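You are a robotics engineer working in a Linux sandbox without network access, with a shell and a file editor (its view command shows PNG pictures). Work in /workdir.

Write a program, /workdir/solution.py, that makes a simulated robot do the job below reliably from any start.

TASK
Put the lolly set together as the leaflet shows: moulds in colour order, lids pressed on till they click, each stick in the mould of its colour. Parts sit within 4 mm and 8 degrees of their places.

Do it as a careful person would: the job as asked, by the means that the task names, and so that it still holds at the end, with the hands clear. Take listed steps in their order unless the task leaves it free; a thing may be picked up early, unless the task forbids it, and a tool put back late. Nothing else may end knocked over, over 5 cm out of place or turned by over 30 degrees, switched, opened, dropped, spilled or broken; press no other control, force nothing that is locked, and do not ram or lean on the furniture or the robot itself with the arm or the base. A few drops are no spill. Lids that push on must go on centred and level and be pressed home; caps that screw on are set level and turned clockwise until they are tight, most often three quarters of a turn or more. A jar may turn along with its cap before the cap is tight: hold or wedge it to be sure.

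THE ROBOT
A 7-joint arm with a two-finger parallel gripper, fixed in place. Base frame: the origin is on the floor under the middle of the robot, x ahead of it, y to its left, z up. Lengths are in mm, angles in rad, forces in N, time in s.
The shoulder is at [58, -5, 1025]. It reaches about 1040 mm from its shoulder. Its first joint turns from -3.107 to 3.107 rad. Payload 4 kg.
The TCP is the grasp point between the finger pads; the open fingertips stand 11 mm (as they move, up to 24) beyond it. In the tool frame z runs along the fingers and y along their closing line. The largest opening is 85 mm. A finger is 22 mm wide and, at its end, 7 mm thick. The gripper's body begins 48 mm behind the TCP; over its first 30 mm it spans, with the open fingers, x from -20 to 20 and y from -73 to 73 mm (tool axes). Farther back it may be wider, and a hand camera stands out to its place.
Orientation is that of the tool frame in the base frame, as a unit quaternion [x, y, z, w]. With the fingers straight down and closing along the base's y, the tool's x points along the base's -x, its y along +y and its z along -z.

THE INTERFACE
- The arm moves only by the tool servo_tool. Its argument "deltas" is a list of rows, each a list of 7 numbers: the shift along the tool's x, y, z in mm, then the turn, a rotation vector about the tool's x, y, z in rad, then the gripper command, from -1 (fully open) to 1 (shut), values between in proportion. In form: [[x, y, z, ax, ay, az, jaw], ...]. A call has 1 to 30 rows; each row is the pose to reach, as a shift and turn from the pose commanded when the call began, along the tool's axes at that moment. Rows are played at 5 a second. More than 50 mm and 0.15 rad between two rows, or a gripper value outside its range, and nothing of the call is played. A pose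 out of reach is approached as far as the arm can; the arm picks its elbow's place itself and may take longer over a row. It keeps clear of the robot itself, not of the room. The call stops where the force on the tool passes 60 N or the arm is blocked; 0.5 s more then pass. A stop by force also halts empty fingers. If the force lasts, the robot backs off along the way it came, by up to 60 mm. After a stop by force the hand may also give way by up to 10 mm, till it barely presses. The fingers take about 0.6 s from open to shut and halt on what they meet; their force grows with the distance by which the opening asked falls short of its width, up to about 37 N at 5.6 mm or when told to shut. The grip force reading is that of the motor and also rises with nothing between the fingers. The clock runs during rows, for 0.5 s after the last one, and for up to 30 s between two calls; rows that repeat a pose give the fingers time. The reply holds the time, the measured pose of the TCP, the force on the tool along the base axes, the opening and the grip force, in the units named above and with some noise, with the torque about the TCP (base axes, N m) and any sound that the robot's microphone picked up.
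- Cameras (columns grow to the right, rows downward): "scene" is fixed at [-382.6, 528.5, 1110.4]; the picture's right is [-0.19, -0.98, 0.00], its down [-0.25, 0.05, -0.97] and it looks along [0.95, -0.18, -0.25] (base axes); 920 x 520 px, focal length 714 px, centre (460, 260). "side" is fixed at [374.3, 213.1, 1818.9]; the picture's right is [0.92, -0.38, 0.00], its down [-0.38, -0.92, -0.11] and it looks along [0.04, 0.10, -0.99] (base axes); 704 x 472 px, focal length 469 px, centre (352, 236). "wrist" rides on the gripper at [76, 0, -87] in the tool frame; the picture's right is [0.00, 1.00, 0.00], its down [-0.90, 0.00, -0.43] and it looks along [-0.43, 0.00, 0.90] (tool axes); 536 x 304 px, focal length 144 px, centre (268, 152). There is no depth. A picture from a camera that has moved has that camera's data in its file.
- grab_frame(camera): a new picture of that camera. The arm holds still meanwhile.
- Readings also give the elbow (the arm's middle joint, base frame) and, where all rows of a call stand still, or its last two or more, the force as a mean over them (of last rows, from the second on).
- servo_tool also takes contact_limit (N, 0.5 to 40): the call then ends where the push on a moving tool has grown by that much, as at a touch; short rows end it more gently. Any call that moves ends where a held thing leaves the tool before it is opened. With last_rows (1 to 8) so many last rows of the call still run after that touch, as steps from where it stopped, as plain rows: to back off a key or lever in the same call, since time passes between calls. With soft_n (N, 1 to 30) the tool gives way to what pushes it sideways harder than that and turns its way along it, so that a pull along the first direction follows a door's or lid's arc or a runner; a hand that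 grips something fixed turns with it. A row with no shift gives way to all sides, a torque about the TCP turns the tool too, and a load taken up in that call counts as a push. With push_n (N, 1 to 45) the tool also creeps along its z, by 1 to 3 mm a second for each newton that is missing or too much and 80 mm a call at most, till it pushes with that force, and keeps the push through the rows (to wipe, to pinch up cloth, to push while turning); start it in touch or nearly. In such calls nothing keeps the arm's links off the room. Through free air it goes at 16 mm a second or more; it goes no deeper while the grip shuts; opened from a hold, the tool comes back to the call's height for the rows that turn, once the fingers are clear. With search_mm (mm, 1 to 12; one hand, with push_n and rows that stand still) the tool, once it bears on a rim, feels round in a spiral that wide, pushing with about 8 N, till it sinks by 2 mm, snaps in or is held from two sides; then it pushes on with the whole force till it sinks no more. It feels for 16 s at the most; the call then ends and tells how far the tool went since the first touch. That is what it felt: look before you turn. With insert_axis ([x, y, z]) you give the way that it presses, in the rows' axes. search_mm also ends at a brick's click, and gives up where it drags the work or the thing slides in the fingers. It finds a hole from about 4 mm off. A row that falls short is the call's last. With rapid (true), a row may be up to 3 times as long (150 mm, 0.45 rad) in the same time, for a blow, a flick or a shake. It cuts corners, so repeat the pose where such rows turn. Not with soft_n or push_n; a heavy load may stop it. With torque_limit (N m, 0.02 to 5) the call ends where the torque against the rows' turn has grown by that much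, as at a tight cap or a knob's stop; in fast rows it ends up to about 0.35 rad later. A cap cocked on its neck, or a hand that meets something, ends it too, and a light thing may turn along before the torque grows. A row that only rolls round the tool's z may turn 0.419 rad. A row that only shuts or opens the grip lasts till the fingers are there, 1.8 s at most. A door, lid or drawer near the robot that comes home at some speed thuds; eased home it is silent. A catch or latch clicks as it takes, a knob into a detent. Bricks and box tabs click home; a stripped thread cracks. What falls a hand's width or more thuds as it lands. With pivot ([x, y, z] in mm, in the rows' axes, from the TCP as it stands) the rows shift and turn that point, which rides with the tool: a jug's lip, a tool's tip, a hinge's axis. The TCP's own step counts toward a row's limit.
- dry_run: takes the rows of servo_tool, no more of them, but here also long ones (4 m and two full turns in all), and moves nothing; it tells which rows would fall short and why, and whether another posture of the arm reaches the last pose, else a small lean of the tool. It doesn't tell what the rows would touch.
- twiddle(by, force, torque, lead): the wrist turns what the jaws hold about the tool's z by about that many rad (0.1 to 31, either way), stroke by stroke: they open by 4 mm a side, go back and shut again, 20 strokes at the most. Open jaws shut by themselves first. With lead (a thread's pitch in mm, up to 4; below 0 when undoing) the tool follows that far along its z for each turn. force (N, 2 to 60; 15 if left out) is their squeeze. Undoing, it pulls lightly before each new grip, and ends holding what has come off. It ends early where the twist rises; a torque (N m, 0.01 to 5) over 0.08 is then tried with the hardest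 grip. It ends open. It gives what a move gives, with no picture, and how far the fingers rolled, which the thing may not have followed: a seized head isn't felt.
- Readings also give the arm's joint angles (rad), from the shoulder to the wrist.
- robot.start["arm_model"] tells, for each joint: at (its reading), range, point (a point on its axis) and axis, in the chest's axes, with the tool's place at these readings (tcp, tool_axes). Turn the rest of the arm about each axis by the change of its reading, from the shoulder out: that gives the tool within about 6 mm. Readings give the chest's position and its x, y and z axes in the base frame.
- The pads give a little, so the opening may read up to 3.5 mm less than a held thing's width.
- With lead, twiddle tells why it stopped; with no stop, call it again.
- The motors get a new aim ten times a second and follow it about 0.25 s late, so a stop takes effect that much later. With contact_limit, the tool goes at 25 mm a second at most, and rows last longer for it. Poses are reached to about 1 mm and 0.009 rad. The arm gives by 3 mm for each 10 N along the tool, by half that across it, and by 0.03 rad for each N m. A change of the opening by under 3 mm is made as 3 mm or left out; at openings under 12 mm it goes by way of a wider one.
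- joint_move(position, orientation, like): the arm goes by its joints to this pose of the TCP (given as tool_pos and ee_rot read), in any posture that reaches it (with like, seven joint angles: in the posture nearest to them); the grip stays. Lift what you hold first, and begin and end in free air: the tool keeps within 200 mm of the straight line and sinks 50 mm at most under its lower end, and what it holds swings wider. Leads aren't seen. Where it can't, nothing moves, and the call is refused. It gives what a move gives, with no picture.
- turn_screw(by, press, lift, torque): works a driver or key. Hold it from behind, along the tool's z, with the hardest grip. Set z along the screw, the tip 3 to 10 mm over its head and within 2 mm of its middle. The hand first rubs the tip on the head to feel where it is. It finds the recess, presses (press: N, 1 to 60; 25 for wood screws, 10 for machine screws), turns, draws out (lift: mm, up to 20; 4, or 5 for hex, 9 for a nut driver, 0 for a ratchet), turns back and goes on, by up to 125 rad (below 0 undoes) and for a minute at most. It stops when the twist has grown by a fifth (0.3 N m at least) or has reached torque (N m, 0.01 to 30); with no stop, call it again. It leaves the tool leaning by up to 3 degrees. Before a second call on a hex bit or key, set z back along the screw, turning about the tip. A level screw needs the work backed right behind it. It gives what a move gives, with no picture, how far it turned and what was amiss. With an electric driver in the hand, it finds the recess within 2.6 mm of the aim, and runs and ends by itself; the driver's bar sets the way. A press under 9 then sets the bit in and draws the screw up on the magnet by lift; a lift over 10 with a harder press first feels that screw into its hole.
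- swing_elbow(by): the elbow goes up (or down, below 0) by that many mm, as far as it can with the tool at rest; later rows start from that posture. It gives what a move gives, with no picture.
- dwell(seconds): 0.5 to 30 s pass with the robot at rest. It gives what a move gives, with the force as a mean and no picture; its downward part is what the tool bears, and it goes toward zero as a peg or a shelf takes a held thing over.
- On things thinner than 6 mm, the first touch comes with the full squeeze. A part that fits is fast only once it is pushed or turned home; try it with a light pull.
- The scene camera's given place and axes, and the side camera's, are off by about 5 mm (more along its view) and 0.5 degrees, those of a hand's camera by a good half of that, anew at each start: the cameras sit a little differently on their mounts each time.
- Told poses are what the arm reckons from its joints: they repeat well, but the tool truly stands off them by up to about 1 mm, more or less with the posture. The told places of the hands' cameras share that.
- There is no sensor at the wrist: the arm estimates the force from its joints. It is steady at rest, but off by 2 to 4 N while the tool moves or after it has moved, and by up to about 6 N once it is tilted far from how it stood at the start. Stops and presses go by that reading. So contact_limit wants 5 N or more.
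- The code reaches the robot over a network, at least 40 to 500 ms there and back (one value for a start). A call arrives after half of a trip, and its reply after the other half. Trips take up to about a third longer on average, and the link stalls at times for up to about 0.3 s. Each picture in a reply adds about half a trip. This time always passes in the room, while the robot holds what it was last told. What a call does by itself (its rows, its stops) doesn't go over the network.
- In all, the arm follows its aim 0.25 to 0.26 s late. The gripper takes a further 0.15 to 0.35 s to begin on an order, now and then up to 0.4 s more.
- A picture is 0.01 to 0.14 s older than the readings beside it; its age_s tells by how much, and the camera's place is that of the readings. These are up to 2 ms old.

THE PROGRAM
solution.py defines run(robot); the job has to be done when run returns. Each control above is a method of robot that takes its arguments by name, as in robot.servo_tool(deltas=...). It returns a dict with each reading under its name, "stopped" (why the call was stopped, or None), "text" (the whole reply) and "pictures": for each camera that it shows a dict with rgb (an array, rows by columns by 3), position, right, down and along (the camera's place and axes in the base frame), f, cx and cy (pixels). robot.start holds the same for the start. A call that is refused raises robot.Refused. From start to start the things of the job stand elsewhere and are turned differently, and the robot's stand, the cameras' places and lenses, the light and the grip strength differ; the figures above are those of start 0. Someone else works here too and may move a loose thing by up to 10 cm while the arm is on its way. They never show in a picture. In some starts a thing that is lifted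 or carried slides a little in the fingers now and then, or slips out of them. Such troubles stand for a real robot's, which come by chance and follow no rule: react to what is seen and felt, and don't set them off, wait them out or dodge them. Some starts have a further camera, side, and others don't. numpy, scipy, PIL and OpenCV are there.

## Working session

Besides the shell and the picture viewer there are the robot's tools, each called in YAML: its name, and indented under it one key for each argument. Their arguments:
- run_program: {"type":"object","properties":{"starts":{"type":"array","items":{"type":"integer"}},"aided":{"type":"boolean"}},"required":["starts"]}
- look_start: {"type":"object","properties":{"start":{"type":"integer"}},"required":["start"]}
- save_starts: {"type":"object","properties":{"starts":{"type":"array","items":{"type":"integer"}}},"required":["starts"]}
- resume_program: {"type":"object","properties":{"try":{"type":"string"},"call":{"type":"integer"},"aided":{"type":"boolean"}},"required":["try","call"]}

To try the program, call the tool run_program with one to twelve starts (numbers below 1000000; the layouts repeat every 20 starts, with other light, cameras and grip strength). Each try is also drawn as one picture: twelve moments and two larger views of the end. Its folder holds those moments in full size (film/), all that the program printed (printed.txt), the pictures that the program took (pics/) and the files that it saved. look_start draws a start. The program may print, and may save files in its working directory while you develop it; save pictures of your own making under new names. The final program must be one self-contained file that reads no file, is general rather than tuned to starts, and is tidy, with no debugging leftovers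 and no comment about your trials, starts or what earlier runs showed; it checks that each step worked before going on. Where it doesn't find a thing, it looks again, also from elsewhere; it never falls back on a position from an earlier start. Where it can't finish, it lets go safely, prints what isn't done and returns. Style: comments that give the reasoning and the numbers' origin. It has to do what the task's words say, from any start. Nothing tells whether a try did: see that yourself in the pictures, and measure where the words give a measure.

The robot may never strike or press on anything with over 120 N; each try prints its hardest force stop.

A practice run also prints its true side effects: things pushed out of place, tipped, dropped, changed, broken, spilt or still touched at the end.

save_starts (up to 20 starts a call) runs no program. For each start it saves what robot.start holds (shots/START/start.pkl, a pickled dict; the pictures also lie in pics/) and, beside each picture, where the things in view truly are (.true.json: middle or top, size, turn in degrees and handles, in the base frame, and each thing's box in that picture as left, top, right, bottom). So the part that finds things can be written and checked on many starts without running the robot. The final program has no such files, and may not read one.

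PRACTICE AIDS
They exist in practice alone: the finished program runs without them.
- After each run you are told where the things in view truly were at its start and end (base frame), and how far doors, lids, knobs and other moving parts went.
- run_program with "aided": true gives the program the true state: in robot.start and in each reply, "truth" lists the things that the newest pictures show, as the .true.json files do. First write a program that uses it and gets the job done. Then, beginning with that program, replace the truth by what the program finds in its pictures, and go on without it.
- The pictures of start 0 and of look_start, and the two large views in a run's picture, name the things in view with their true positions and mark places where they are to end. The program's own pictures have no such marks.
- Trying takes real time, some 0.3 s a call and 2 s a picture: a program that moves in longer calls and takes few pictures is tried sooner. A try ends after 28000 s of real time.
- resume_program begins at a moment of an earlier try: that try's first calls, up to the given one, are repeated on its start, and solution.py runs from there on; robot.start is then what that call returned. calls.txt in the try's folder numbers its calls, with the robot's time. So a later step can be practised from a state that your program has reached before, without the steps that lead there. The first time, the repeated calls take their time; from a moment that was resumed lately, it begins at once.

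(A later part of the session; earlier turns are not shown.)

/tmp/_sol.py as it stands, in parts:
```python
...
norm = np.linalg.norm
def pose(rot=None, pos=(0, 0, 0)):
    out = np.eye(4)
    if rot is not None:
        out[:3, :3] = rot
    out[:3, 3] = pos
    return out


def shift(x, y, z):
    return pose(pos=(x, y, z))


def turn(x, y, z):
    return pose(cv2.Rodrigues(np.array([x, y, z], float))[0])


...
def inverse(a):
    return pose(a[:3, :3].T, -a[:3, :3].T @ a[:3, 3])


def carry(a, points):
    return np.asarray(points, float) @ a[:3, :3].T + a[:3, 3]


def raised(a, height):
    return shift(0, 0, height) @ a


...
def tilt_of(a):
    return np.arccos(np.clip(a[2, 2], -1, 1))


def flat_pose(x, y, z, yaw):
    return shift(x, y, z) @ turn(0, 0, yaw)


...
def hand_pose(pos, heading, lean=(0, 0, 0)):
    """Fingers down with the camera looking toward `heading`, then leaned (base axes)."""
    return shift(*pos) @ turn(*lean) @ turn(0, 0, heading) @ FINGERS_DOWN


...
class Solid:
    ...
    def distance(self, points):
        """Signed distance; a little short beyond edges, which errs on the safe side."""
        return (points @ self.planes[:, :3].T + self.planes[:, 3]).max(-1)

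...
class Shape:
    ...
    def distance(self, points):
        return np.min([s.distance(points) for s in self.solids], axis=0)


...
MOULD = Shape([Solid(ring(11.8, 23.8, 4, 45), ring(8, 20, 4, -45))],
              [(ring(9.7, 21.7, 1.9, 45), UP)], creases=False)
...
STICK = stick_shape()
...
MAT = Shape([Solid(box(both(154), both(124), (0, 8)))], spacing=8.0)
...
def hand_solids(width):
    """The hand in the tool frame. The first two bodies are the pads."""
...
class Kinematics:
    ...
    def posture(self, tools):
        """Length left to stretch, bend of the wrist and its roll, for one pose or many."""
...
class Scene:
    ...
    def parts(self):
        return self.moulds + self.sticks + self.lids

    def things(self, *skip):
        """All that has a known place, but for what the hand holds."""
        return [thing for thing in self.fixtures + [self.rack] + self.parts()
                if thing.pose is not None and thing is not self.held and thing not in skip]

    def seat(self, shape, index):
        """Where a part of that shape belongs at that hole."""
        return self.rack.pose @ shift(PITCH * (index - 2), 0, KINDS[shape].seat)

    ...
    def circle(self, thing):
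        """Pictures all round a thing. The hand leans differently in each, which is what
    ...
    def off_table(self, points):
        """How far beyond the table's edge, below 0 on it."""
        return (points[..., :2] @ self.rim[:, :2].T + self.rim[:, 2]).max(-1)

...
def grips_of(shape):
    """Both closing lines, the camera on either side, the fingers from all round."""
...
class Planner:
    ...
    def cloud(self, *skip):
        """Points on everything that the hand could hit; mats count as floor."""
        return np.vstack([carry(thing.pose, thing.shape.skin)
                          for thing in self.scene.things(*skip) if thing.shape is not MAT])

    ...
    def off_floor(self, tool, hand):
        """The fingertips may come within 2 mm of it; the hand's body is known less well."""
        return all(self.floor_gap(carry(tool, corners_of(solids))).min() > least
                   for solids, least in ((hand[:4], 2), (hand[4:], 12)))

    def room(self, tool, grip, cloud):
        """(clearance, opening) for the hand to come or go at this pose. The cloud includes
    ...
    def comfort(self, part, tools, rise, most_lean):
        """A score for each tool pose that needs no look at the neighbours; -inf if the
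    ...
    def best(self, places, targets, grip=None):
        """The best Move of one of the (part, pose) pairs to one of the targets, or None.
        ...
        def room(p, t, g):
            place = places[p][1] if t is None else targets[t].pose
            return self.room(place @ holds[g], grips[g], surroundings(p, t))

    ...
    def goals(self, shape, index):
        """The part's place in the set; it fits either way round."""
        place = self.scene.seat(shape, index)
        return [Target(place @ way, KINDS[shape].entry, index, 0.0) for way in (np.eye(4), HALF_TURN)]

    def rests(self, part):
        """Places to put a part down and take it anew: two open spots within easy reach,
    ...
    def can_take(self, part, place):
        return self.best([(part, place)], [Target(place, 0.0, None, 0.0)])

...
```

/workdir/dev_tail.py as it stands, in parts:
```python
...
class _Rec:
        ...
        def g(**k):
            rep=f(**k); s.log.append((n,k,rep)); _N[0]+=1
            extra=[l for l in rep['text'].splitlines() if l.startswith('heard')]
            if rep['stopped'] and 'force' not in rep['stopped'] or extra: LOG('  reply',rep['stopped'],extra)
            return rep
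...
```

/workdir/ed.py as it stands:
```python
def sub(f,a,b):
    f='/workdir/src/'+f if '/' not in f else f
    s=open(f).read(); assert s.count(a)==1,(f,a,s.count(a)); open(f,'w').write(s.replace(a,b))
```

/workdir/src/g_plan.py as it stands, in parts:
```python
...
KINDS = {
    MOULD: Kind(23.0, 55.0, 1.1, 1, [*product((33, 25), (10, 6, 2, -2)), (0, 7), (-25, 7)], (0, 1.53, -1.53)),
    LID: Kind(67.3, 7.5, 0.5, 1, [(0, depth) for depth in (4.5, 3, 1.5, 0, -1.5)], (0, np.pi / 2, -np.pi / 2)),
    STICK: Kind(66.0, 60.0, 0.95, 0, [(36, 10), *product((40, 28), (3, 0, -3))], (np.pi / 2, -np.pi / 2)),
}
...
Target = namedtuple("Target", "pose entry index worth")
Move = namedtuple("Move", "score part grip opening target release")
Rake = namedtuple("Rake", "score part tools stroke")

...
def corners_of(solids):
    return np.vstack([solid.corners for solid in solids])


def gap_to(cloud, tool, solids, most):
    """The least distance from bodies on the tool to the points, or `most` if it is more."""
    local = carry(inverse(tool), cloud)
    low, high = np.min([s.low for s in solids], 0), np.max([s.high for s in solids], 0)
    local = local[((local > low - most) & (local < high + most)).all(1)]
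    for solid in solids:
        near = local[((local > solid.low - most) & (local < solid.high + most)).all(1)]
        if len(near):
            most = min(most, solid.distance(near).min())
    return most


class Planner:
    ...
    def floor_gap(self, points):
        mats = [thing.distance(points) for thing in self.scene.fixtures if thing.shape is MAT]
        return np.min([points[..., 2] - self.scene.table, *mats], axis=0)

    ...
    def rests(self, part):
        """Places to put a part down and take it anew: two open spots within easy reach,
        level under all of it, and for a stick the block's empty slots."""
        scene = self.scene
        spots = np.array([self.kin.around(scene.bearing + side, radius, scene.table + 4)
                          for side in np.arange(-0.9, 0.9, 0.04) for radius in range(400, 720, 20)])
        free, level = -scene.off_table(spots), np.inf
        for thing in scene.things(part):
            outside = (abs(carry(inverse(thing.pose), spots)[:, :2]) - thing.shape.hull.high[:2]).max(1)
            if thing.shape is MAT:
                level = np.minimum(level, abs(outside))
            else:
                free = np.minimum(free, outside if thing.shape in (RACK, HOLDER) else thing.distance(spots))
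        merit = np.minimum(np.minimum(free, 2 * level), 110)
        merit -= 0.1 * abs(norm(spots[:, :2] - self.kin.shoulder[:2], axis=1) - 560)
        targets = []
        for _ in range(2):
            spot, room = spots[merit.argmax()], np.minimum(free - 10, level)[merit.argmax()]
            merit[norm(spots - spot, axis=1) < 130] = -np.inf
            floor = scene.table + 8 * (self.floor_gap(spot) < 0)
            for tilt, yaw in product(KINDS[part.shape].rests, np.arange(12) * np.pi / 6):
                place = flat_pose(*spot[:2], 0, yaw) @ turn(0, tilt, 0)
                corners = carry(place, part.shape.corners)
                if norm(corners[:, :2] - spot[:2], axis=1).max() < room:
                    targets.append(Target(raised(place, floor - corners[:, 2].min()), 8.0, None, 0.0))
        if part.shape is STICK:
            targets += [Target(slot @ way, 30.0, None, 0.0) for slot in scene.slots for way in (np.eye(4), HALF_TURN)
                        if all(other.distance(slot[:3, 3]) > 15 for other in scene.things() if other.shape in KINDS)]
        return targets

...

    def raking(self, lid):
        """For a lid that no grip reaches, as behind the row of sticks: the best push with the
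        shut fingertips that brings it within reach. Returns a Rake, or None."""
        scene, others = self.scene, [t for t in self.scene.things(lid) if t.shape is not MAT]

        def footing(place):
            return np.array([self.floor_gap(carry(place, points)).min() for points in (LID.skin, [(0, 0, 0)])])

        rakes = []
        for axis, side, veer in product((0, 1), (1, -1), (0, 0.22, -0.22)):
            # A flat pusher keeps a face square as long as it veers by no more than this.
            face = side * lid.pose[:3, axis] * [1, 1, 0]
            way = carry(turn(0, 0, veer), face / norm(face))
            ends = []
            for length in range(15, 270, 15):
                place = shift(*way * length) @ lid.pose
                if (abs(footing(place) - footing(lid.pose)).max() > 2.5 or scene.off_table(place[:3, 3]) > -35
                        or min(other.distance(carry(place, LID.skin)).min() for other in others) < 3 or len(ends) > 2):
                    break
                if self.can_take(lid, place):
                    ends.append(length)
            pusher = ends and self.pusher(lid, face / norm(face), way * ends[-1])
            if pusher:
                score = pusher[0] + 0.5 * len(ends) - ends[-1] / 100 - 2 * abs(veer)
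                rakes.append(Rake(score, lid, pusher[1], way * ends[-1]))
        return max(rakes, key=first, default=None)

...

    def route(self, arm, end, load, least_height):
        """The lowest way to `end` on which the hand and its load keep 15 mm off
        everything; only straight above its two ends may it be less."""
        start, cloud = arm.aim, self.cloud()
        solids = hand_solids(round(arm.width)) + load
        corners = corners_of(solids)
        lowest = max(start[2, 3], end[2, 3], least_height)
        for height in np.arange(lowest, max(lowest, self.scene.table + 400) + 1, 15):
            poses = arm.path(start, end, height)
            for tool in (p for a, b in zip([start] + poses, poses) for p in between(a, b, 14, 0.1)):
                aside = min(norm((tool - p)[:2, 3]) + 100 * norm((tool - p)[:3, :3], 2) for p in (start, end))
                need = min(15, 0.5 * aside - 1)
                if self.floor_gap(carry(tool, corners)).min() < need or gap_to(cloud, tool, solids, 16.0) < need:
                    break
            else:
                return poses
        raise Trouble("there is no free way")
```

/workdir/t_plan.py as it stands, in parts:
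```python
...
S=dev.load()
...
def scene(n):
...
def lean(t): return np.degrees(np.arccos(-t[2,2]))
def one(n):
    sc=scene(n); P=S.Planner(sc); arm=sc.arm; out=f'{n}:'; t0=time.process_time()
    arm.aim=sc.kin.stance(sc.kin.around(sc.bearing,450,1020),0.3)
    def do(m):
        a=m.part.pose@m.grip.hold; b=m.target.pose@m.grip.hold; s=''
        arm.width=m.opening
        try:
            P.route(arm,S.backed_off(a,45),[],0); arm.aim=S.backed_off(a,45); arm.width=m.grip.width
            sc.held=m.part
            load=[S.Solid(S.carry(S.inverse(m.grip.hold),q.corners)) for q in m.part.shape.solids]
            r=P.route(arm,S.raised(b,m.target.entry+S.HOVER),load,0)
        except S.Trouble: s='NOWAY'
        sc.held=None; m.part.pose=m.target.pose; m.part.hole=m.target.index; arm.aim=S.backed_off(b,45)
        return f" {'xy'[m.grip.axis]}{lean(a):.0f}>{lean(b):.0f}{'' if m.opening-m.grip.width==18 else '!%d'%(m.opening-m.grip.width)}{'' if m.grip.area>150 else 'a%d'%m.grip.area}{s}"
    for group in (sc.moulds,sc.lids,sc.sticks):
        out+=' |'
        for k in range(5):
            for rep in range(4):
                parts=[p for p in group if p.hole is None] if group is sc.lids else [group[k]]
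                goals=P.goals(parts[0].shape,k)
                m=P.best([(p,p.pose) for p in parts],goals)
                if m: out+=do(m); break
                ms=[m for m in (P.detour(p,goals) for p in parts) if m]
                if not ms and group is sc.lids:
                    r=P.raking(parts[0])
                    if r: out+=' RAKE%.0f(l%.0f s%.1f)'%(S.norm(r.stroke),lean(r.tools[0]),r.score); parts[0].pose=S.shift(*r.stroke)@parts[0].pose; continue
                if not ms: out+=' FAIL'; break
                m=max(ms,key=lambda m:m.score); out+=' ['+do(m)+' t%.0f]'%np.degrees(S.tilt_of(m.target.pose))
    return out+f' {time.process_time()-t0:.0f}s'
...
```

```bash
cd /workdir && cat > t_p3.py <<'E'
from t_plan import *
from itertools import product
sc=scene(17); P=S.Planner(sc); m=sc.moulds[2]
print(m.pose, sc.rack.pose, sc.off_table(m.pose[:3,3]), sc.kin.shoulder)
print(S.inverse(sc.rack.pose)@m.pose)
G=S.grips_of(S.MOULD); H=np.array([g.hold for g in G]); T=m.pose@H
lean_=np.arccos(-T[:,2,2]); ok=(lean_<1.2)&(abs(T[:,2,1])<.6)
c=P.comfort(m,T,45,1.45); sl,bend,roll=sc.kin.posture(T); cl=P.cloud()
print(ok.sum(),np.isfinite(c).sum())
for i in np.flatnonzero(ok)[::3]:
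    print(G[i].axis,'lean %.0f'%np.degrees(lean_[i]),T[i][:3,3].round(),T[i][:3,2].round(1),'c %.1f sl %.0f b %.1f r %.1f'%(c[i],sl[i],bend[i],roll[i]),P.room(T[i],G[i],cl),P.off_floor(T[i],S.hand_solids(G[i].width)),G[i].area)
E
python t_p3.py | head -70; grep -A12 -i 'yellow' shots/17/pics/000_scene.true.json | tr -d ' \n' | head -c 900
```

```text
[[  0.03   0.91   0.42 277.21]
 [ -0.05   0.42  -0.9  238.8 ]
 [ -1.     0.     0.06 751.65]
 [  0.     0.     0.     1.  ]] [[ -0.85   0.53   0.   447.28]
 [ -0.53  -0.85   0.   273.54]
 [  0.     0.     1.   772.56]
 [  0.     0.     0.     1.  ]] -64.89618394112586 [  60.     0.2 1024.9]
[[  0.01  -0.99   0.12 162.51]
 [  0.06   0.12   0.99 -60.99]
 [ -1.     0.     0.06 -20.9 ]
 [  0.     0.     0.     1.  ]]
200 118
1 lean 63 [295. 200. 759.] [-0.4  0.8 -0.5] c -inf sl 359 b 1.1 r -3.1 (-1, None) False 432.0
1 lean 63 [300. 191. 764.] [-0.4  0.8 -0.5] c -inf sl 355 b 1.1 r -3.1 (-1, None) True 200.0
1 lean 63 [295. 201. 762.] [-0.4  0.8 -0.5] c -inf sl 361 b 1.1 r -3.1 (-1, None) True 400.0
1 lean 63 [272. 250. 757.] [-0.4  0.8 -0.5] c -inf sl 384 b 1.0 r -3.0 (-1, None) False 540.0
1 lean 54 [298. 195. 765.] [-0.3  0.7 -0.6] c -inf sl 382 b 0.9 r -3.1 (-1, None) True 276.0
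1 lean 54 [293. 205. 762.] [-0.3  0.7 -0.6] c -inf sl 387 b 0.9 r -3.1 (-1, None) True 464.0
1 lean 54 [282. 229. 760.] [-0.3  0.7 -0.6] c -inf sl 398 b 0.9 r -3.1 (-1, None) False 512.0
1 lean 42 [295. 200. 765.] [-0.3  0.6 -0.7] c -inf sl 411 b 0.7 r 3.1 (-1, None) True 364.0
1 lean 42 [291. 210. 761.] [-0.3  0.6 -0.7] c -inf sl 415 b 0.7 r 3.1 (-1, None) False 484.0
1 lean 42 [294. 202. 770.] [-0.3  0.6 -0.7] c -inf sl 413 b 0.7 r 3.1 (-1, None) True 268.0
1 lean 29 [293. 204. 763.] [-0.2  0.4 -0.9] c -inf sl 431 b 0.5 r 2.9 (-1, None) False 436.0
1 lean 29 [296. 199. 774.] [-0.2  0.4 -0.9] c -inf sl 429 b 0.6 r 2.9 (-1, None) True 204.0
1 lean 29 [292. 208. 770.] [-0.2  0.4 -0.9] c -inf sl 432 b 0.5 r 2.9 (-1, None) True 316.0
1 lean 29 [269. 255. 762.] [-0.2  0.4 -0.9] c -inf sl 437 b 0.5 r 3.0 (-1, None) False 356.0
1 lean 13 [293. 205. 772.] [-0.1  0.2 -1. ] c -inf sl 433 b 0.3 r 2.3 (-1, None) True 288.0
1 lean 13 [289. 213. 768.] [-0.1  0.2 -1. ] c -inf sl 433 b 0.3 r 2.3 (-1, None) True 356.0
1 lean 13 [278. 236. 765.] [-0.1  0.2 -1. ] c -inf sl 430 b 0.3 r 2.3 (-1, None) True 344.0
1 lean 3 [291. 210. 768.] [ 0.  -0.1 -1. ] c -inf sl 413 b 0.3 r 1.0 (-1, None) True 360.0
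1 lean 3 [287. 217. 764.] [ 0.  -0.1 -1. ] c -inf sl 411 b 0.3 r 1.0 (-1, None) True 428.0
1 lean 3 [287. 217. 776.] [ 0.  -0.1 -1. ] c -inf sl 409 b 0.3 r 1.0 (-1, None) True 188.0
1 lean 19 [290. 212. 764.] [ 0.1 -0.3 -0.9] c -0.3 sl 377 b 0.6 r 0.5 (-1, None) True 436.0
1 lean 19 [288. 216. 775.] [ 0.1 -0.3 -0.9] c -0.3 sl 373 b 0.6 r 0.5 (-1, None) True 204.0
1 lean 19 [285. 222. 771.] [ 0.1 -0.3 -0.9] c -0.3 sl 370 b 0.6 r 0.5 (-1, None) True 272.0
1 lean 19 [265. 266. 763.] [ 0.1 -0.3 -0.9] c -0.3 sl 341 b 0.7 r 0.5 (-1, None) False 320.0
1 lean 35 [287. 219. 769.] [ 0.2 -0.5 -0.8] c -0.4 sl 326 b 0.9 r 0.3 (-1, None) True 308.0
1 lean 35 [284. 224. 765.] [ 0.2 -0.5 -0.8] c -0.4 sl 322 b 0.9 r 0.3 (-1, None) True 376.0
1 lean 35 [274. 246. 763.] [ 0.2 -0.5 -0.8] c -0.4 sl 304 b 0.9 r 0.3 (-1, None) False 376.0
1 lean 48 [286. 219. 764.] [ 0.3 -0.7 -0.7] c -0.6 sl 285 b 1.1 r 0.2 (-1, None) False 424.0
1 lean 48 [284. 224. 760.] [ 0.3 -0.7 -0.7] c -0.6 sl 280 b 1.1 r 0.2 (-1, None) False 456.0
1 lean 48 [281. 232. 768.] [ 0.3 -0.7 -0.7] c -0.6 sl 275 b 1.1 r 0.3 (-1, None) False 240.0
1 lean 63 [287. 218. 758.] [ 0.4 -0.8 -0.4] c -0.8 sl 238 b 1.4 r 0.2 (-1, None) False 588.0
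1 lean 63 [282. 228. 764.] [ 0.4 -0.8 -0.4] c -0.8 sl 231 b 1.4 r 0.2 (-1, None) False 376.0
1 lean 63 [281. 232. 762.] [ 0.4 -0.8 -0.4] c -0.8 sl 227 b 1.4 r 0.2 (-1, None) False 440.0
1 lean 63 [261. 273. 756.] [ 0.4 -0.8 -0.4] c -0.8 sl 190 b 1.5 r 0.2 (-1, None) False 392.0
1 lean 63 [298. 194. 762.] [-0.4  0.8 -0.5] c -0.8 sl 357 b 1.1 r 0.0 (-1, None) False 276.0
1 lean 63 [293. 204. 760.] [-0.4  0.8 -0.5] c -0.8 sl 362 b 1.1 r 0.1 (-1, None) False 480.0
1 lean 63 [282. 228. 758.] [-0.4  0.8 -0.5] c -0.8 sl 374 b 1.0 r 0.1 (-1, None) False 580.0
1 lean 54 [296. 198. 762.] [-0.3  0.7 -0.6] c -0.7 sl 383 b 0.9 r 0.0 (-1, None) False 360.0
1 lean 54 [291. 208. 760.] [-0.3  0.7 -0.6] c -0.6 sl 388 b 0.9 r 0.0 (-1, None) False 532.0
1 lean 54 [296. 199. 767.] [-0.3  0.7 -0.6] c -0.7 sl 385 b 0.9 r 0.0 (-1, None) False 304.0
1 lean 42 [294. 202. 762.] [-0.3  0.6 -0.7] c -0.5 sl 412 b 0.7 r -0.0 (-1, None) False 420.0
1 lean 42 [298. 195. 771.] [-0.3  0.6 -0.7] c -0.5 sl 410 b 0.8 r -0.1 (-1, None) True 196.0
1 lean 42 [293. 205. 767.] [-0.3  0.6 -0.7] c -0.5 sl 414 b 0.7 r -0.1 (-1, None) True 352.0
1 lean 42 [271. 253. 761.] [-0.3  0.6 -0.7] c -inf sl 429 b 0.7 r 0.0 (-1, None) False 376.0
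1 lean 29 [295. 201. 770.] [-0.2  0.4 -0.9] c -inf sl 430 b 0.5 r -0.3 (-1, None) True 280.0
1 lean 29 [291. 210. 766.] [-0.2  0.4 -0.9] c -inf sl 432 b 0.5 r -0.2 (-1, None) True 400.0
1 lean 29 [280. 233. 764.] [-0.2  0.4 -0.9] c -inf sl 436 b 0.5 r -0.2 (-1, None) False 376.0
1 lean 13 [293. 206. 768.] [-0.1  0.2 -1. ] c -inf sl 433 b 0.3 r -0.8 (-1, None) True 360.0
1 lean 13 [289. 214. 764.] [-0.1  0.2 -1. ] c -inf sl 433 b 0.3 r -0.8 (-1, None) False 436.0
1 lean 13 [290. 212. 775.] [-0.1  0.2 -1. ] c -inf sl 432 b 0.3 r -0.9 (-1, None) True 200.0
1 lean 3 [291. 210. 764.] [ 0.  -0.1 -1. ] c -inf sl 414 b 0.3 r -2.1 (-1, None) True 440.0
1 lean 3 [291. 210. 776.] [ 0.  -0.1 -1. ] c -inf sl 412 b 0.3 r -2.1 (-1, None) True 200.0
1 lean 3 [287. 217. 772.] [ 0.  -0.1 -1. ] c -inf sl 410 b 0.3 r -2.1 (-1, None) True 268.0
1 lean 3 [266. 262. 764.] [ 0.  -0.1 -1. ] c -inf sl 390 b 0.4 r -2.2 (8.0, 60) True 304.0
1 lean 19 [288. 215. 771.] [ 0.1 -0.3 -0.9] c -0.4 sl 374 b 0.6 r -2.6 (-1, None) True 288.0
1 lean 19 [286. 221. 767.] [ 0.1 -0.3 -0.9] c -0.4 sl 371 b 0.6 r -2.6 (-1, None) True 344.0
1 lean 19 [275. 243. 765.] [ 0.1 -0.3 -0.9] c -0.4 sl 357 b 0.6 r -2.6 (np.float64(7.532385282589146), 63) True 344.0
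1 lean 35 [287. 217. 766.] [ 0.2 -0.5 -0.8] c -inf sl 327 b 0.9 r -2.8 (-1, None) True 392.0
{"time_s":0.0,"things":[{"name":"lollyrack","centre":[447.0,274.0,773.0],"size":[270.0,80.0,66.0],"yaw":-148.0,"tilt":0,"foot_top_z":[740.0,806.0],"box":[273,253,470,334]},{"name":"redlollymould","centre":[312.0,448.0,793.0],"size":[24.0,48.0,90.0],"yaw":31.0,"tilt":0,"foot_top_z":[748.0,838.0],"box":[307,322,344,409]},{"name":"redlollystick","centre":[643.0,127.0,800.0],"size":[12.0,20.0,105.0],"yaw":-46.0,"tilt":1,"foot_top_z":[748.0,853.0],"box":[359,181,372,222]},{"name":"orangelollymould","centre":[358.0,485.0,793.0],"size":[24.0,48.0,90.0],"yaw":60.0,"tilt":0,"foot_top_z":[748.0,838.0],"box":[261,320,290,407]},{"name":"orangelollystick","centre":[741.0,25.0,800.0],"size":[12.0,20.0,105.0],"yaw":-46.0,"tilt":1,"foot_top_z":[748.0,853.0],"box":[369,156,381,193]},{"name":"yellowlollymould","centre":[277.0,239.0,751.0],"size":[24.0,48.0,90.0],"yaw":115.0,"tilt":88,"foot_top_z":[737.0,7
```

```bash
cd /workdir && cat > t_p3.py <<'E'
from t_plan import *
sc=scene(17); P=S.Planner(sc); m=sc.moulds[2]
for k in (0,1): sc.moulds[k].pose=sc.seat(S.MOULD,k); sc.moulds[k].hole=k
print(P.can_take(m,m.pose))
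R=P.rests(m); print(len(R),[ (r.pose[:3,3].round(),round(np.degrees(S.tilt_of(r.pose)))) for r in R[::6]])
print(sum(bool(P.best([(m,r.pose)],P.goals(S.MOULD,2))) for r in R), P.best([(m,m.pose)],R))
G=S.grips_of(S.MOULD); H=np.array([g.hold for g in G]); T=m.pose@H; c=P.comfort(m,T,45,1.45); cl=P.cloud()
for g,t,ci in zip(G,T,c):
    r=P.room(t,g,cl)
    if r[0]>0: print(ci,r,g.hold[:3,3].round(),round(lean(t)),np.round(sc.kin.posture(t),1))
for t in sc.things():
    print(t.name,t.pose[:3,3].round())
E
python t_p3.py | head -70
```

```text
Move(score=np.float64(5.149519899900337), part=<_sol.Thing object at 0x7f4439cdf230>, grip=<_sol.Grip object at 0x7f44282ff460>, opening=63, target=Target(pose=array([[  0.03,   0.91,   0.42, 277.21],
       [ -0.05,   0.42,  -0.9 , 238.8 ],
       [ -1.  ,   0.  ,   0.06, 751.65],
       [  0.  ,   0.  ,   0.  ,   1.  ]]), entry=0.0, index=None, worth=0.0), release=63)
24 [(array([428., 422., 785.]), 0), (array([428., 422., 785.]), 0), (array([314., 544., 793.]), 0), (array([314., 544., 793.]), 0)]
24 None
-inf (np.float64(5.409090909090935), 56) [-14.   0.   0.] 3 [401.2   0.3   1. ]
-inf (8.0, 60) [-14.   0. -25.] 3 [390.    0.4   0.9]
-0.26222040864549945 (np.float64(7.532385282589146), 63) [-13.   0.  -4.] 19 [356.8   0.6   0.5]
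-inf (np.float64(5.409090909090935), 56) [-14.   0.   0.] 3 [401.2   0.3  -2.2]
-inf (8.0, 60) [-14.   0. -25.] 3 [390.    0.4  -2.2]
-0.3609437778397474 (np.float64(7.532385282589146), 63) [-13.   0.  -4.] 19 [356.8   0.6  -2.6]
leaflet [573. 433. 740.]
mat [232. 472. 740.]
mat [647.  64. 740.]
holder [218. 458. 740.]
block [676.  92. 740.]
rack [447. 274. 773.]
red mould [535. 329. 796.]
orange mould [491. 301. 796.]
yellow mould [277. 239. 752.]
green mould [192. 391. 792.]
blue mould [ 92. 464. 793.]
red stick [643. 126. 800.]
orange stick [741.  24. 800.]
yellow stick [611. 160. 800.]
green stick [710.  57. 801.]
blue stick [676.  93. 800.]
lid [540. -57. 754.]
lid [ 589. -113.  753.]
lid [456.  32. 754.]
lid [633. -72. 755.]
lid [661.  36. 755.]
```

```bash
cd /workdir && cp src/g_plan.py /tmp/g_plan_rake.py && cp src/g_plan.py g_plan_rake.bak && python - <<'E'
from ed import sub
s=open('src/g_plan.py').read()
a=s.index('    def raking(self, lid):'); b=s.index('    def route(self')
s=s[:a]+'''    def dragging(self, part):
        """For a flat part that no grip reaches, as behind the row of sticks: the best way to
        slide it into reach with the shut fingertips on its top. Returns a Drag, or None."""
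        scene, cloud, hand = self.scene, self.cloud(part), hand_solids(0)
        others = [thing for thing in scene.things(part) if thing.shape is not MAT]
        top = np.r_[carry(part.pose, part.shape.solids[0].middle)[:2], part.corners()[:, 2].max()]
        leans = [(0, 0, 0)] + [(lean * np.cos(toward), lean * np.sin(toward), 0) for lean, toward
                               in product((0.15, 0.3, 0.45, 0.6), np.arange(24) * np.pi / 12)]
        tools = np.array([touching(hand_pose(top, heading, lean), top)
                          for heading, lean in product(np.arange(16) * np.pi / 8, leans)])
        scores = self.comfort(part, tools, 25, 1.0)
        for k in np.flatnonzero(np.isfinite(scores)):
            gap = min(gap_to(cloud, raised(tools[k], up), hand, 12.0) for up in (0, 25))
            scores[k] += gap / 4 if gap > 4 else -np.inf
        tools = [(scores[k], tools[k]) for k in np.argsort(-scores)[:12] if np.isfinite(scores[k])]

        def footing(place):
            return np.array([self.floor_gap(carry(place, points)).min() for points in (part.shape.skin, [(0, 0, 0)])])

        drags = []
        for angle in np.arange(16) * np.pi / 8:
            left, good = tools, 0
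            for length in range(20, 240, 20):
                stroke = length * np.array([np.cos(angle), np.sin(angle), 0])
                place = shift(*stroke) @ part.pose
                left = [(score, tool) for score, tool in left
                        if np.isfinite(self.comfort(part, (shift(*stroke) @ tool)[None], 25, 1.0)[0])
                        and gap_to(cloud, shift(*stroke) @ tool, hand, 5.0) > 4]
                if (not left or good > 2 or abs(footing(place) - footing(part.pose)).max() > 2.5
                        or scene.off_table(place[:3, 3]) > -35
                        or min(other.distance(carry(place, part.shape.skin)).min() for other in others) < 3):
                    break
                # It may lag or turn on the way, so the middle of a good stretch is best.
                move = self.can_take(part, place)
                good = good + 1 if move else 0
                if move:
                    drags.append(Drag(left[0][0] + move.score + 0.5 * good - length / 100, part, left[0][1], stroke))
        return max(drags, key=first, default=None)

'''+s[b:]
s=s.replace('Rake = namedtuple("Rake", "score part tools stroke")','Drag = namedtuple("Drag", "score part tool stroke")')
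s=s.replace('''def gap_to(cloud''','''def touching(tool, point):
    """The tool shifted so that the lowest part of the shut fingertips is at the point."""
    tips = carry(tool, corners_of(hand_solids(0)[:2]))
    low = tips[:, 2].min()
    return shift(*point - np.r_[tips[tips[:, 2] < low + 1, :2].mean(0), low]) @ tool


def gap_to(cloud''')
a=s.index('        merit = np.minimum(np.minimum(free, 2 * level), 110)'); b=s.index('        if part.shape is STICK:\n            targets +=')
s=s[:a]+'''        worth = np.minimum(free, 110) - 0.1 * abs(norm(spots[:, :2] - self.kin.shoulder[:2], axis=1) - 560)
        targets = []
        for tilt in KINDS[part.shape].rests:
            corners = carry(turn(0, tilt, 0), part.shape.corners)
            foot = norm(corners[:, :2], axis=1).max()
            merit = np.where(np.minimum(free - 10, level - 3) > foot, worth, -np.inf)
            for _ in range(2):
                if np.isfinite(merit.max()):
                    spot = spots[merit.argmax()]
                    merit[norm(spots - spot, axis=1) < 130] = -np.inf
                    height = scene.table + 8 * (self.floor_gap(spot) < 0) - corners[:, 2].min()
                    targets += [Target(flat_pose(*spot[:2], height, yaw) @ turn(0, tilt, 0), 8.0, None, 0.0)
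                                for yaw in np.arange(12) * np.pi / 6]
'''+s[b:]
s=s.replace("np.arange(-0.9, 0.9, 0.04) for radius in range(400, 720, 20)","np.arange(-1.0, 1.0, 0.025) for radius in range(400, 730, 12)")
open('src/g_plan.py','w').write(s)
t=open('t_plan.py').read()
t=t.replace("r=P.raking(parts[0])","r=P.dragging(parts[0])").replace("lean(r.tools[0])","lean(r.tool)")
open('t_plan.py','w').write(t)
E
timeout 550 python t_plan.py 0 4 8 10 13 14 19 17 6 7 16
```

```text
0: | y16>16 y9>9 y0>0 y0>0 y0>0 | y9>9 y0>0 y0>0 y4>4 RAKE40(l17 s8.2) y16>16 | y16>16 x24>24 x4>4 x16>16 x9>9 8s
4: | y0>0 y0>0 y0>0 y0>0 y0>0 | y0>0 y3>16 y0>0!12 y0>0 RAKE120(l26 s7.6) y4>4 | x4>4 x33>33 x0>0 x24>24 x9>9 5s
8: | y0>0 y0>0 y0>0 y0>0 y0>0 | y0>0 y0>0 y0>0 x0>0 RAKE100(l26 s8.1) y9>9 | x0>0 x16>16 x0>0 x9>9 x4>4 6s
10: | y0>0 y0>0 [ y30>58 t0] y0>0 y0>0 y0>0 | y0>0 y0>0 y0>0 y4>4 RAKE60(l9 s8.8) y4>4 | x0>0 x4>4 x0>0 x0>0 x0>0 6s
13: | y0>0 y0>0 y0>0 y16>16 y9>9 | y0>0 y0>0 y0>0 y6>9 RAKE80(l17 s8.6) y5>24 | x4>4 x16>16 x0>0 x9>9 y16>16 4s
14: | y0>0 x0>0 y0>0 y0>0 y0>0 | y0>0 y0>0 y7>9 y4>24 RAKE60(l17 s9.1) y4>4 | x0>0 x16>16 x0>0 x9>9 x4>4 6s
19: | y0>0 y0>0 [ y19>18 t88] [ y30>58 t0] y0>0 y0>0 y0>0 | y0>0 y17>0 y9>9!12 y0>0 RAKE80(l26 s7.6) y16>16 | x0>0 x16>16 x0>0 x9>9 y9>9 12s
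17: | y0>0 y0>0 FAIL y0>0 y0>0 | y0>0 y0>0 y16>4 y6>16 y17>24 | x0>0 x0>0 x0>0 x0>0 x0>0 7s
6: | y0>0 y0>0 [ y10>2 t88] y55>33 y0>0 y0>0 | y0>0 y0>0 y0>0 y0>0 y31>4 | x0>0 x16>16 x0>0 x16>16 x9>9 4s
7: | y4>4 y0>0 [ y13>74 t0] y0>0 y0>0 y0>0 | y0>0 y0>0 y0>0 y0>0 y0>0 | x0>0 x0>0 x0>0 x0>0 x0>0 4s
16: | y0>0 y0>0 [ y13>74 t0] y0>0 y0>0 y0>0 | y20>0 y0>0 y6>16 y10>16 y9>9 | x0>0 x16>16 x0>0 x9>9 x4>4 3s
```

```bash
cd /workdir && cat > t_p3.py <<'E'
from t_plan import *
sc=scene(17); P=S.Planner(sc); m=sc.moulds[2]
for k in (0,1): sc.moulds[k].pose=sc.seat(S.MOULD,k); sc.moulds[k].hole=k
R=P.rests(m); print(len(R),[ (r.pose[:3,3].round(),round(np.degrees(S.tilt_of(r.pose)))) for r in R[::12]])
print([int(bool(P.best([(m,r.pose)],P.goals(S.MOULD,2)))) for r in R], P.best([(m,m.pose)],R))
import cv2
im=np.full((900,900,3),255,np.uint8)
Px=lambda p:np.c_[700-p[:,1],900-p[:,0]].astype(np.int32)
for t in sc.things():
    for s in t.shape.solids: cv2.polylines(im,[cv2.convexHull(Px(S.carry(t.pose,s.corners)))],True,(0,0,0))
for r in R: cv2.polylines(im,[cv2.convexHull(Px(S.carry(r.pose,S.MOULD.corners)))],True,(0,0,255))
g=np.stack(np.meshgrid(np.arange(0,900,4),np.arange(-200,700,4),[0]),-1).reshape(-1,3)
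for p in Px(g[abs(sc.off_table(g))<2]): cv2.circle(im,tuple(map(int,p)),1,(255,0,0))
cv2.imwrite('v/a.jpg',im)
E
python t_p3.py | head -70
```

```text
72 [(array([371., 504., 793.]), 0), (array([281., 601., 793.]), 0), (array([344., 666., 750.]), 88), (array([438., 424., 750.]), 88), (array([344., 666., 750.]), 88), (array([438., 424., 750.]), 88)]
[1, 1, 1, 1, 1, 1, 1, 1, 1, 1, 1, 1, 1, 1, 1, 1, 1, 1, 1, 1, 1, 1, 1, 1, 0, 0, 0, 0, 0, 0, 0, 1, 0, 0, 1, 0, 0, 0, 0, 0, 1, 1, 0, 0, 0, 0, 0, 0, 0, 1, 0, 0, 1, 0, 0, 0, 0, 0, 0, 0, 0, 0, 0, 0, 0, 0, 0, 0, 0, 0, 1, 1] None
```

View /workdir/v/a.jpg

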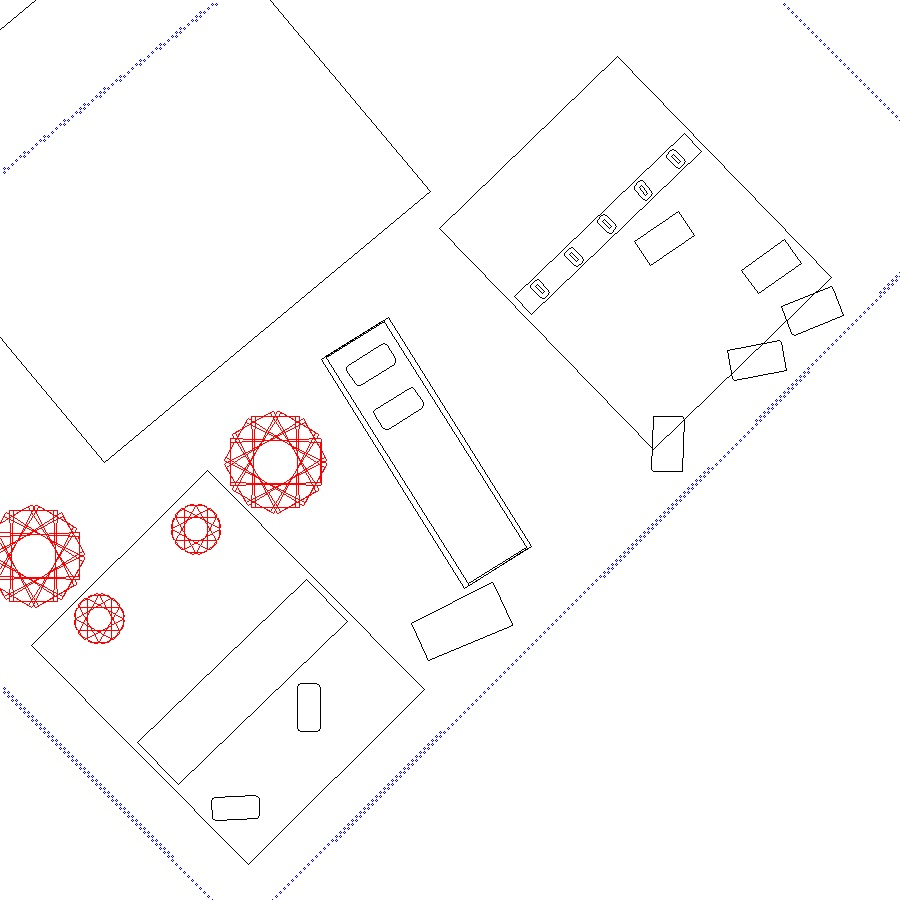

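```bash
cd /workdir && python - <<'E'
from ed import sub
sub('g_plan.py',"[*product((33, 25), (10, 6, 2, -2)), (0, 7), (-25, 7)]","[*product((33, 25), (10, 6, 2, -2)), *product((0, -25), (5, 1))]")
E
timeout 550 python t_plan.py 17 19 6 7 10 16
```

```text
17: | y0>0 y0>0 [ y19>18 t88] y55>33 y0>0 y0>0 | y0>0 y0>0 y16>4 y6>16 y17>24 | x0>0 x0>0 x0>0 x0>0 x0>0 3s
19: | y0>0 y0>0 [ y13>74 t0] y0>0 y0>0 y0>0 | y0>0 y17>0 y9>9!12 y0>0 RAKE80(l26 s7.6) y16>16 | x0>0 x16>16 x0>0 x9>9 y9>9 6s
6: | y0>0 y0>0 [ y10>2 t88] y55>33 y0>0 y0>0 | y0>0 y0>0 y0>0 y0>0 y31>4 | x0>0 x16>16 x0>0 x16>16 x9>9 4s
7: | y4>4 y0>0 [ y13>74 t0] y0>0 y0>0 y0>0 | y0>0 y0>0 y0>0 y0>0 y0>0 | x0>0 x0>0 x0>0 x0>0 x0>0 4s
10: | y0>0 y0>0 [ y30>58 t0] y0>0 y0>0 y0>0 | y0>0 y0>0 y0>0 y4>4 RAKE60(l9 s8.8) y4>4 | x0>0 x4>4 x0>0 x0>0 x0>0 5s
16: | y0>0 y0>0 [ y13>74 t0] y0>0 y0>0 y0>0 | y20>0 y0>0 y6>16 y10>16 y9>9 | x0>0 x16>16 x0>0 x9>9 x4>4 3s
```

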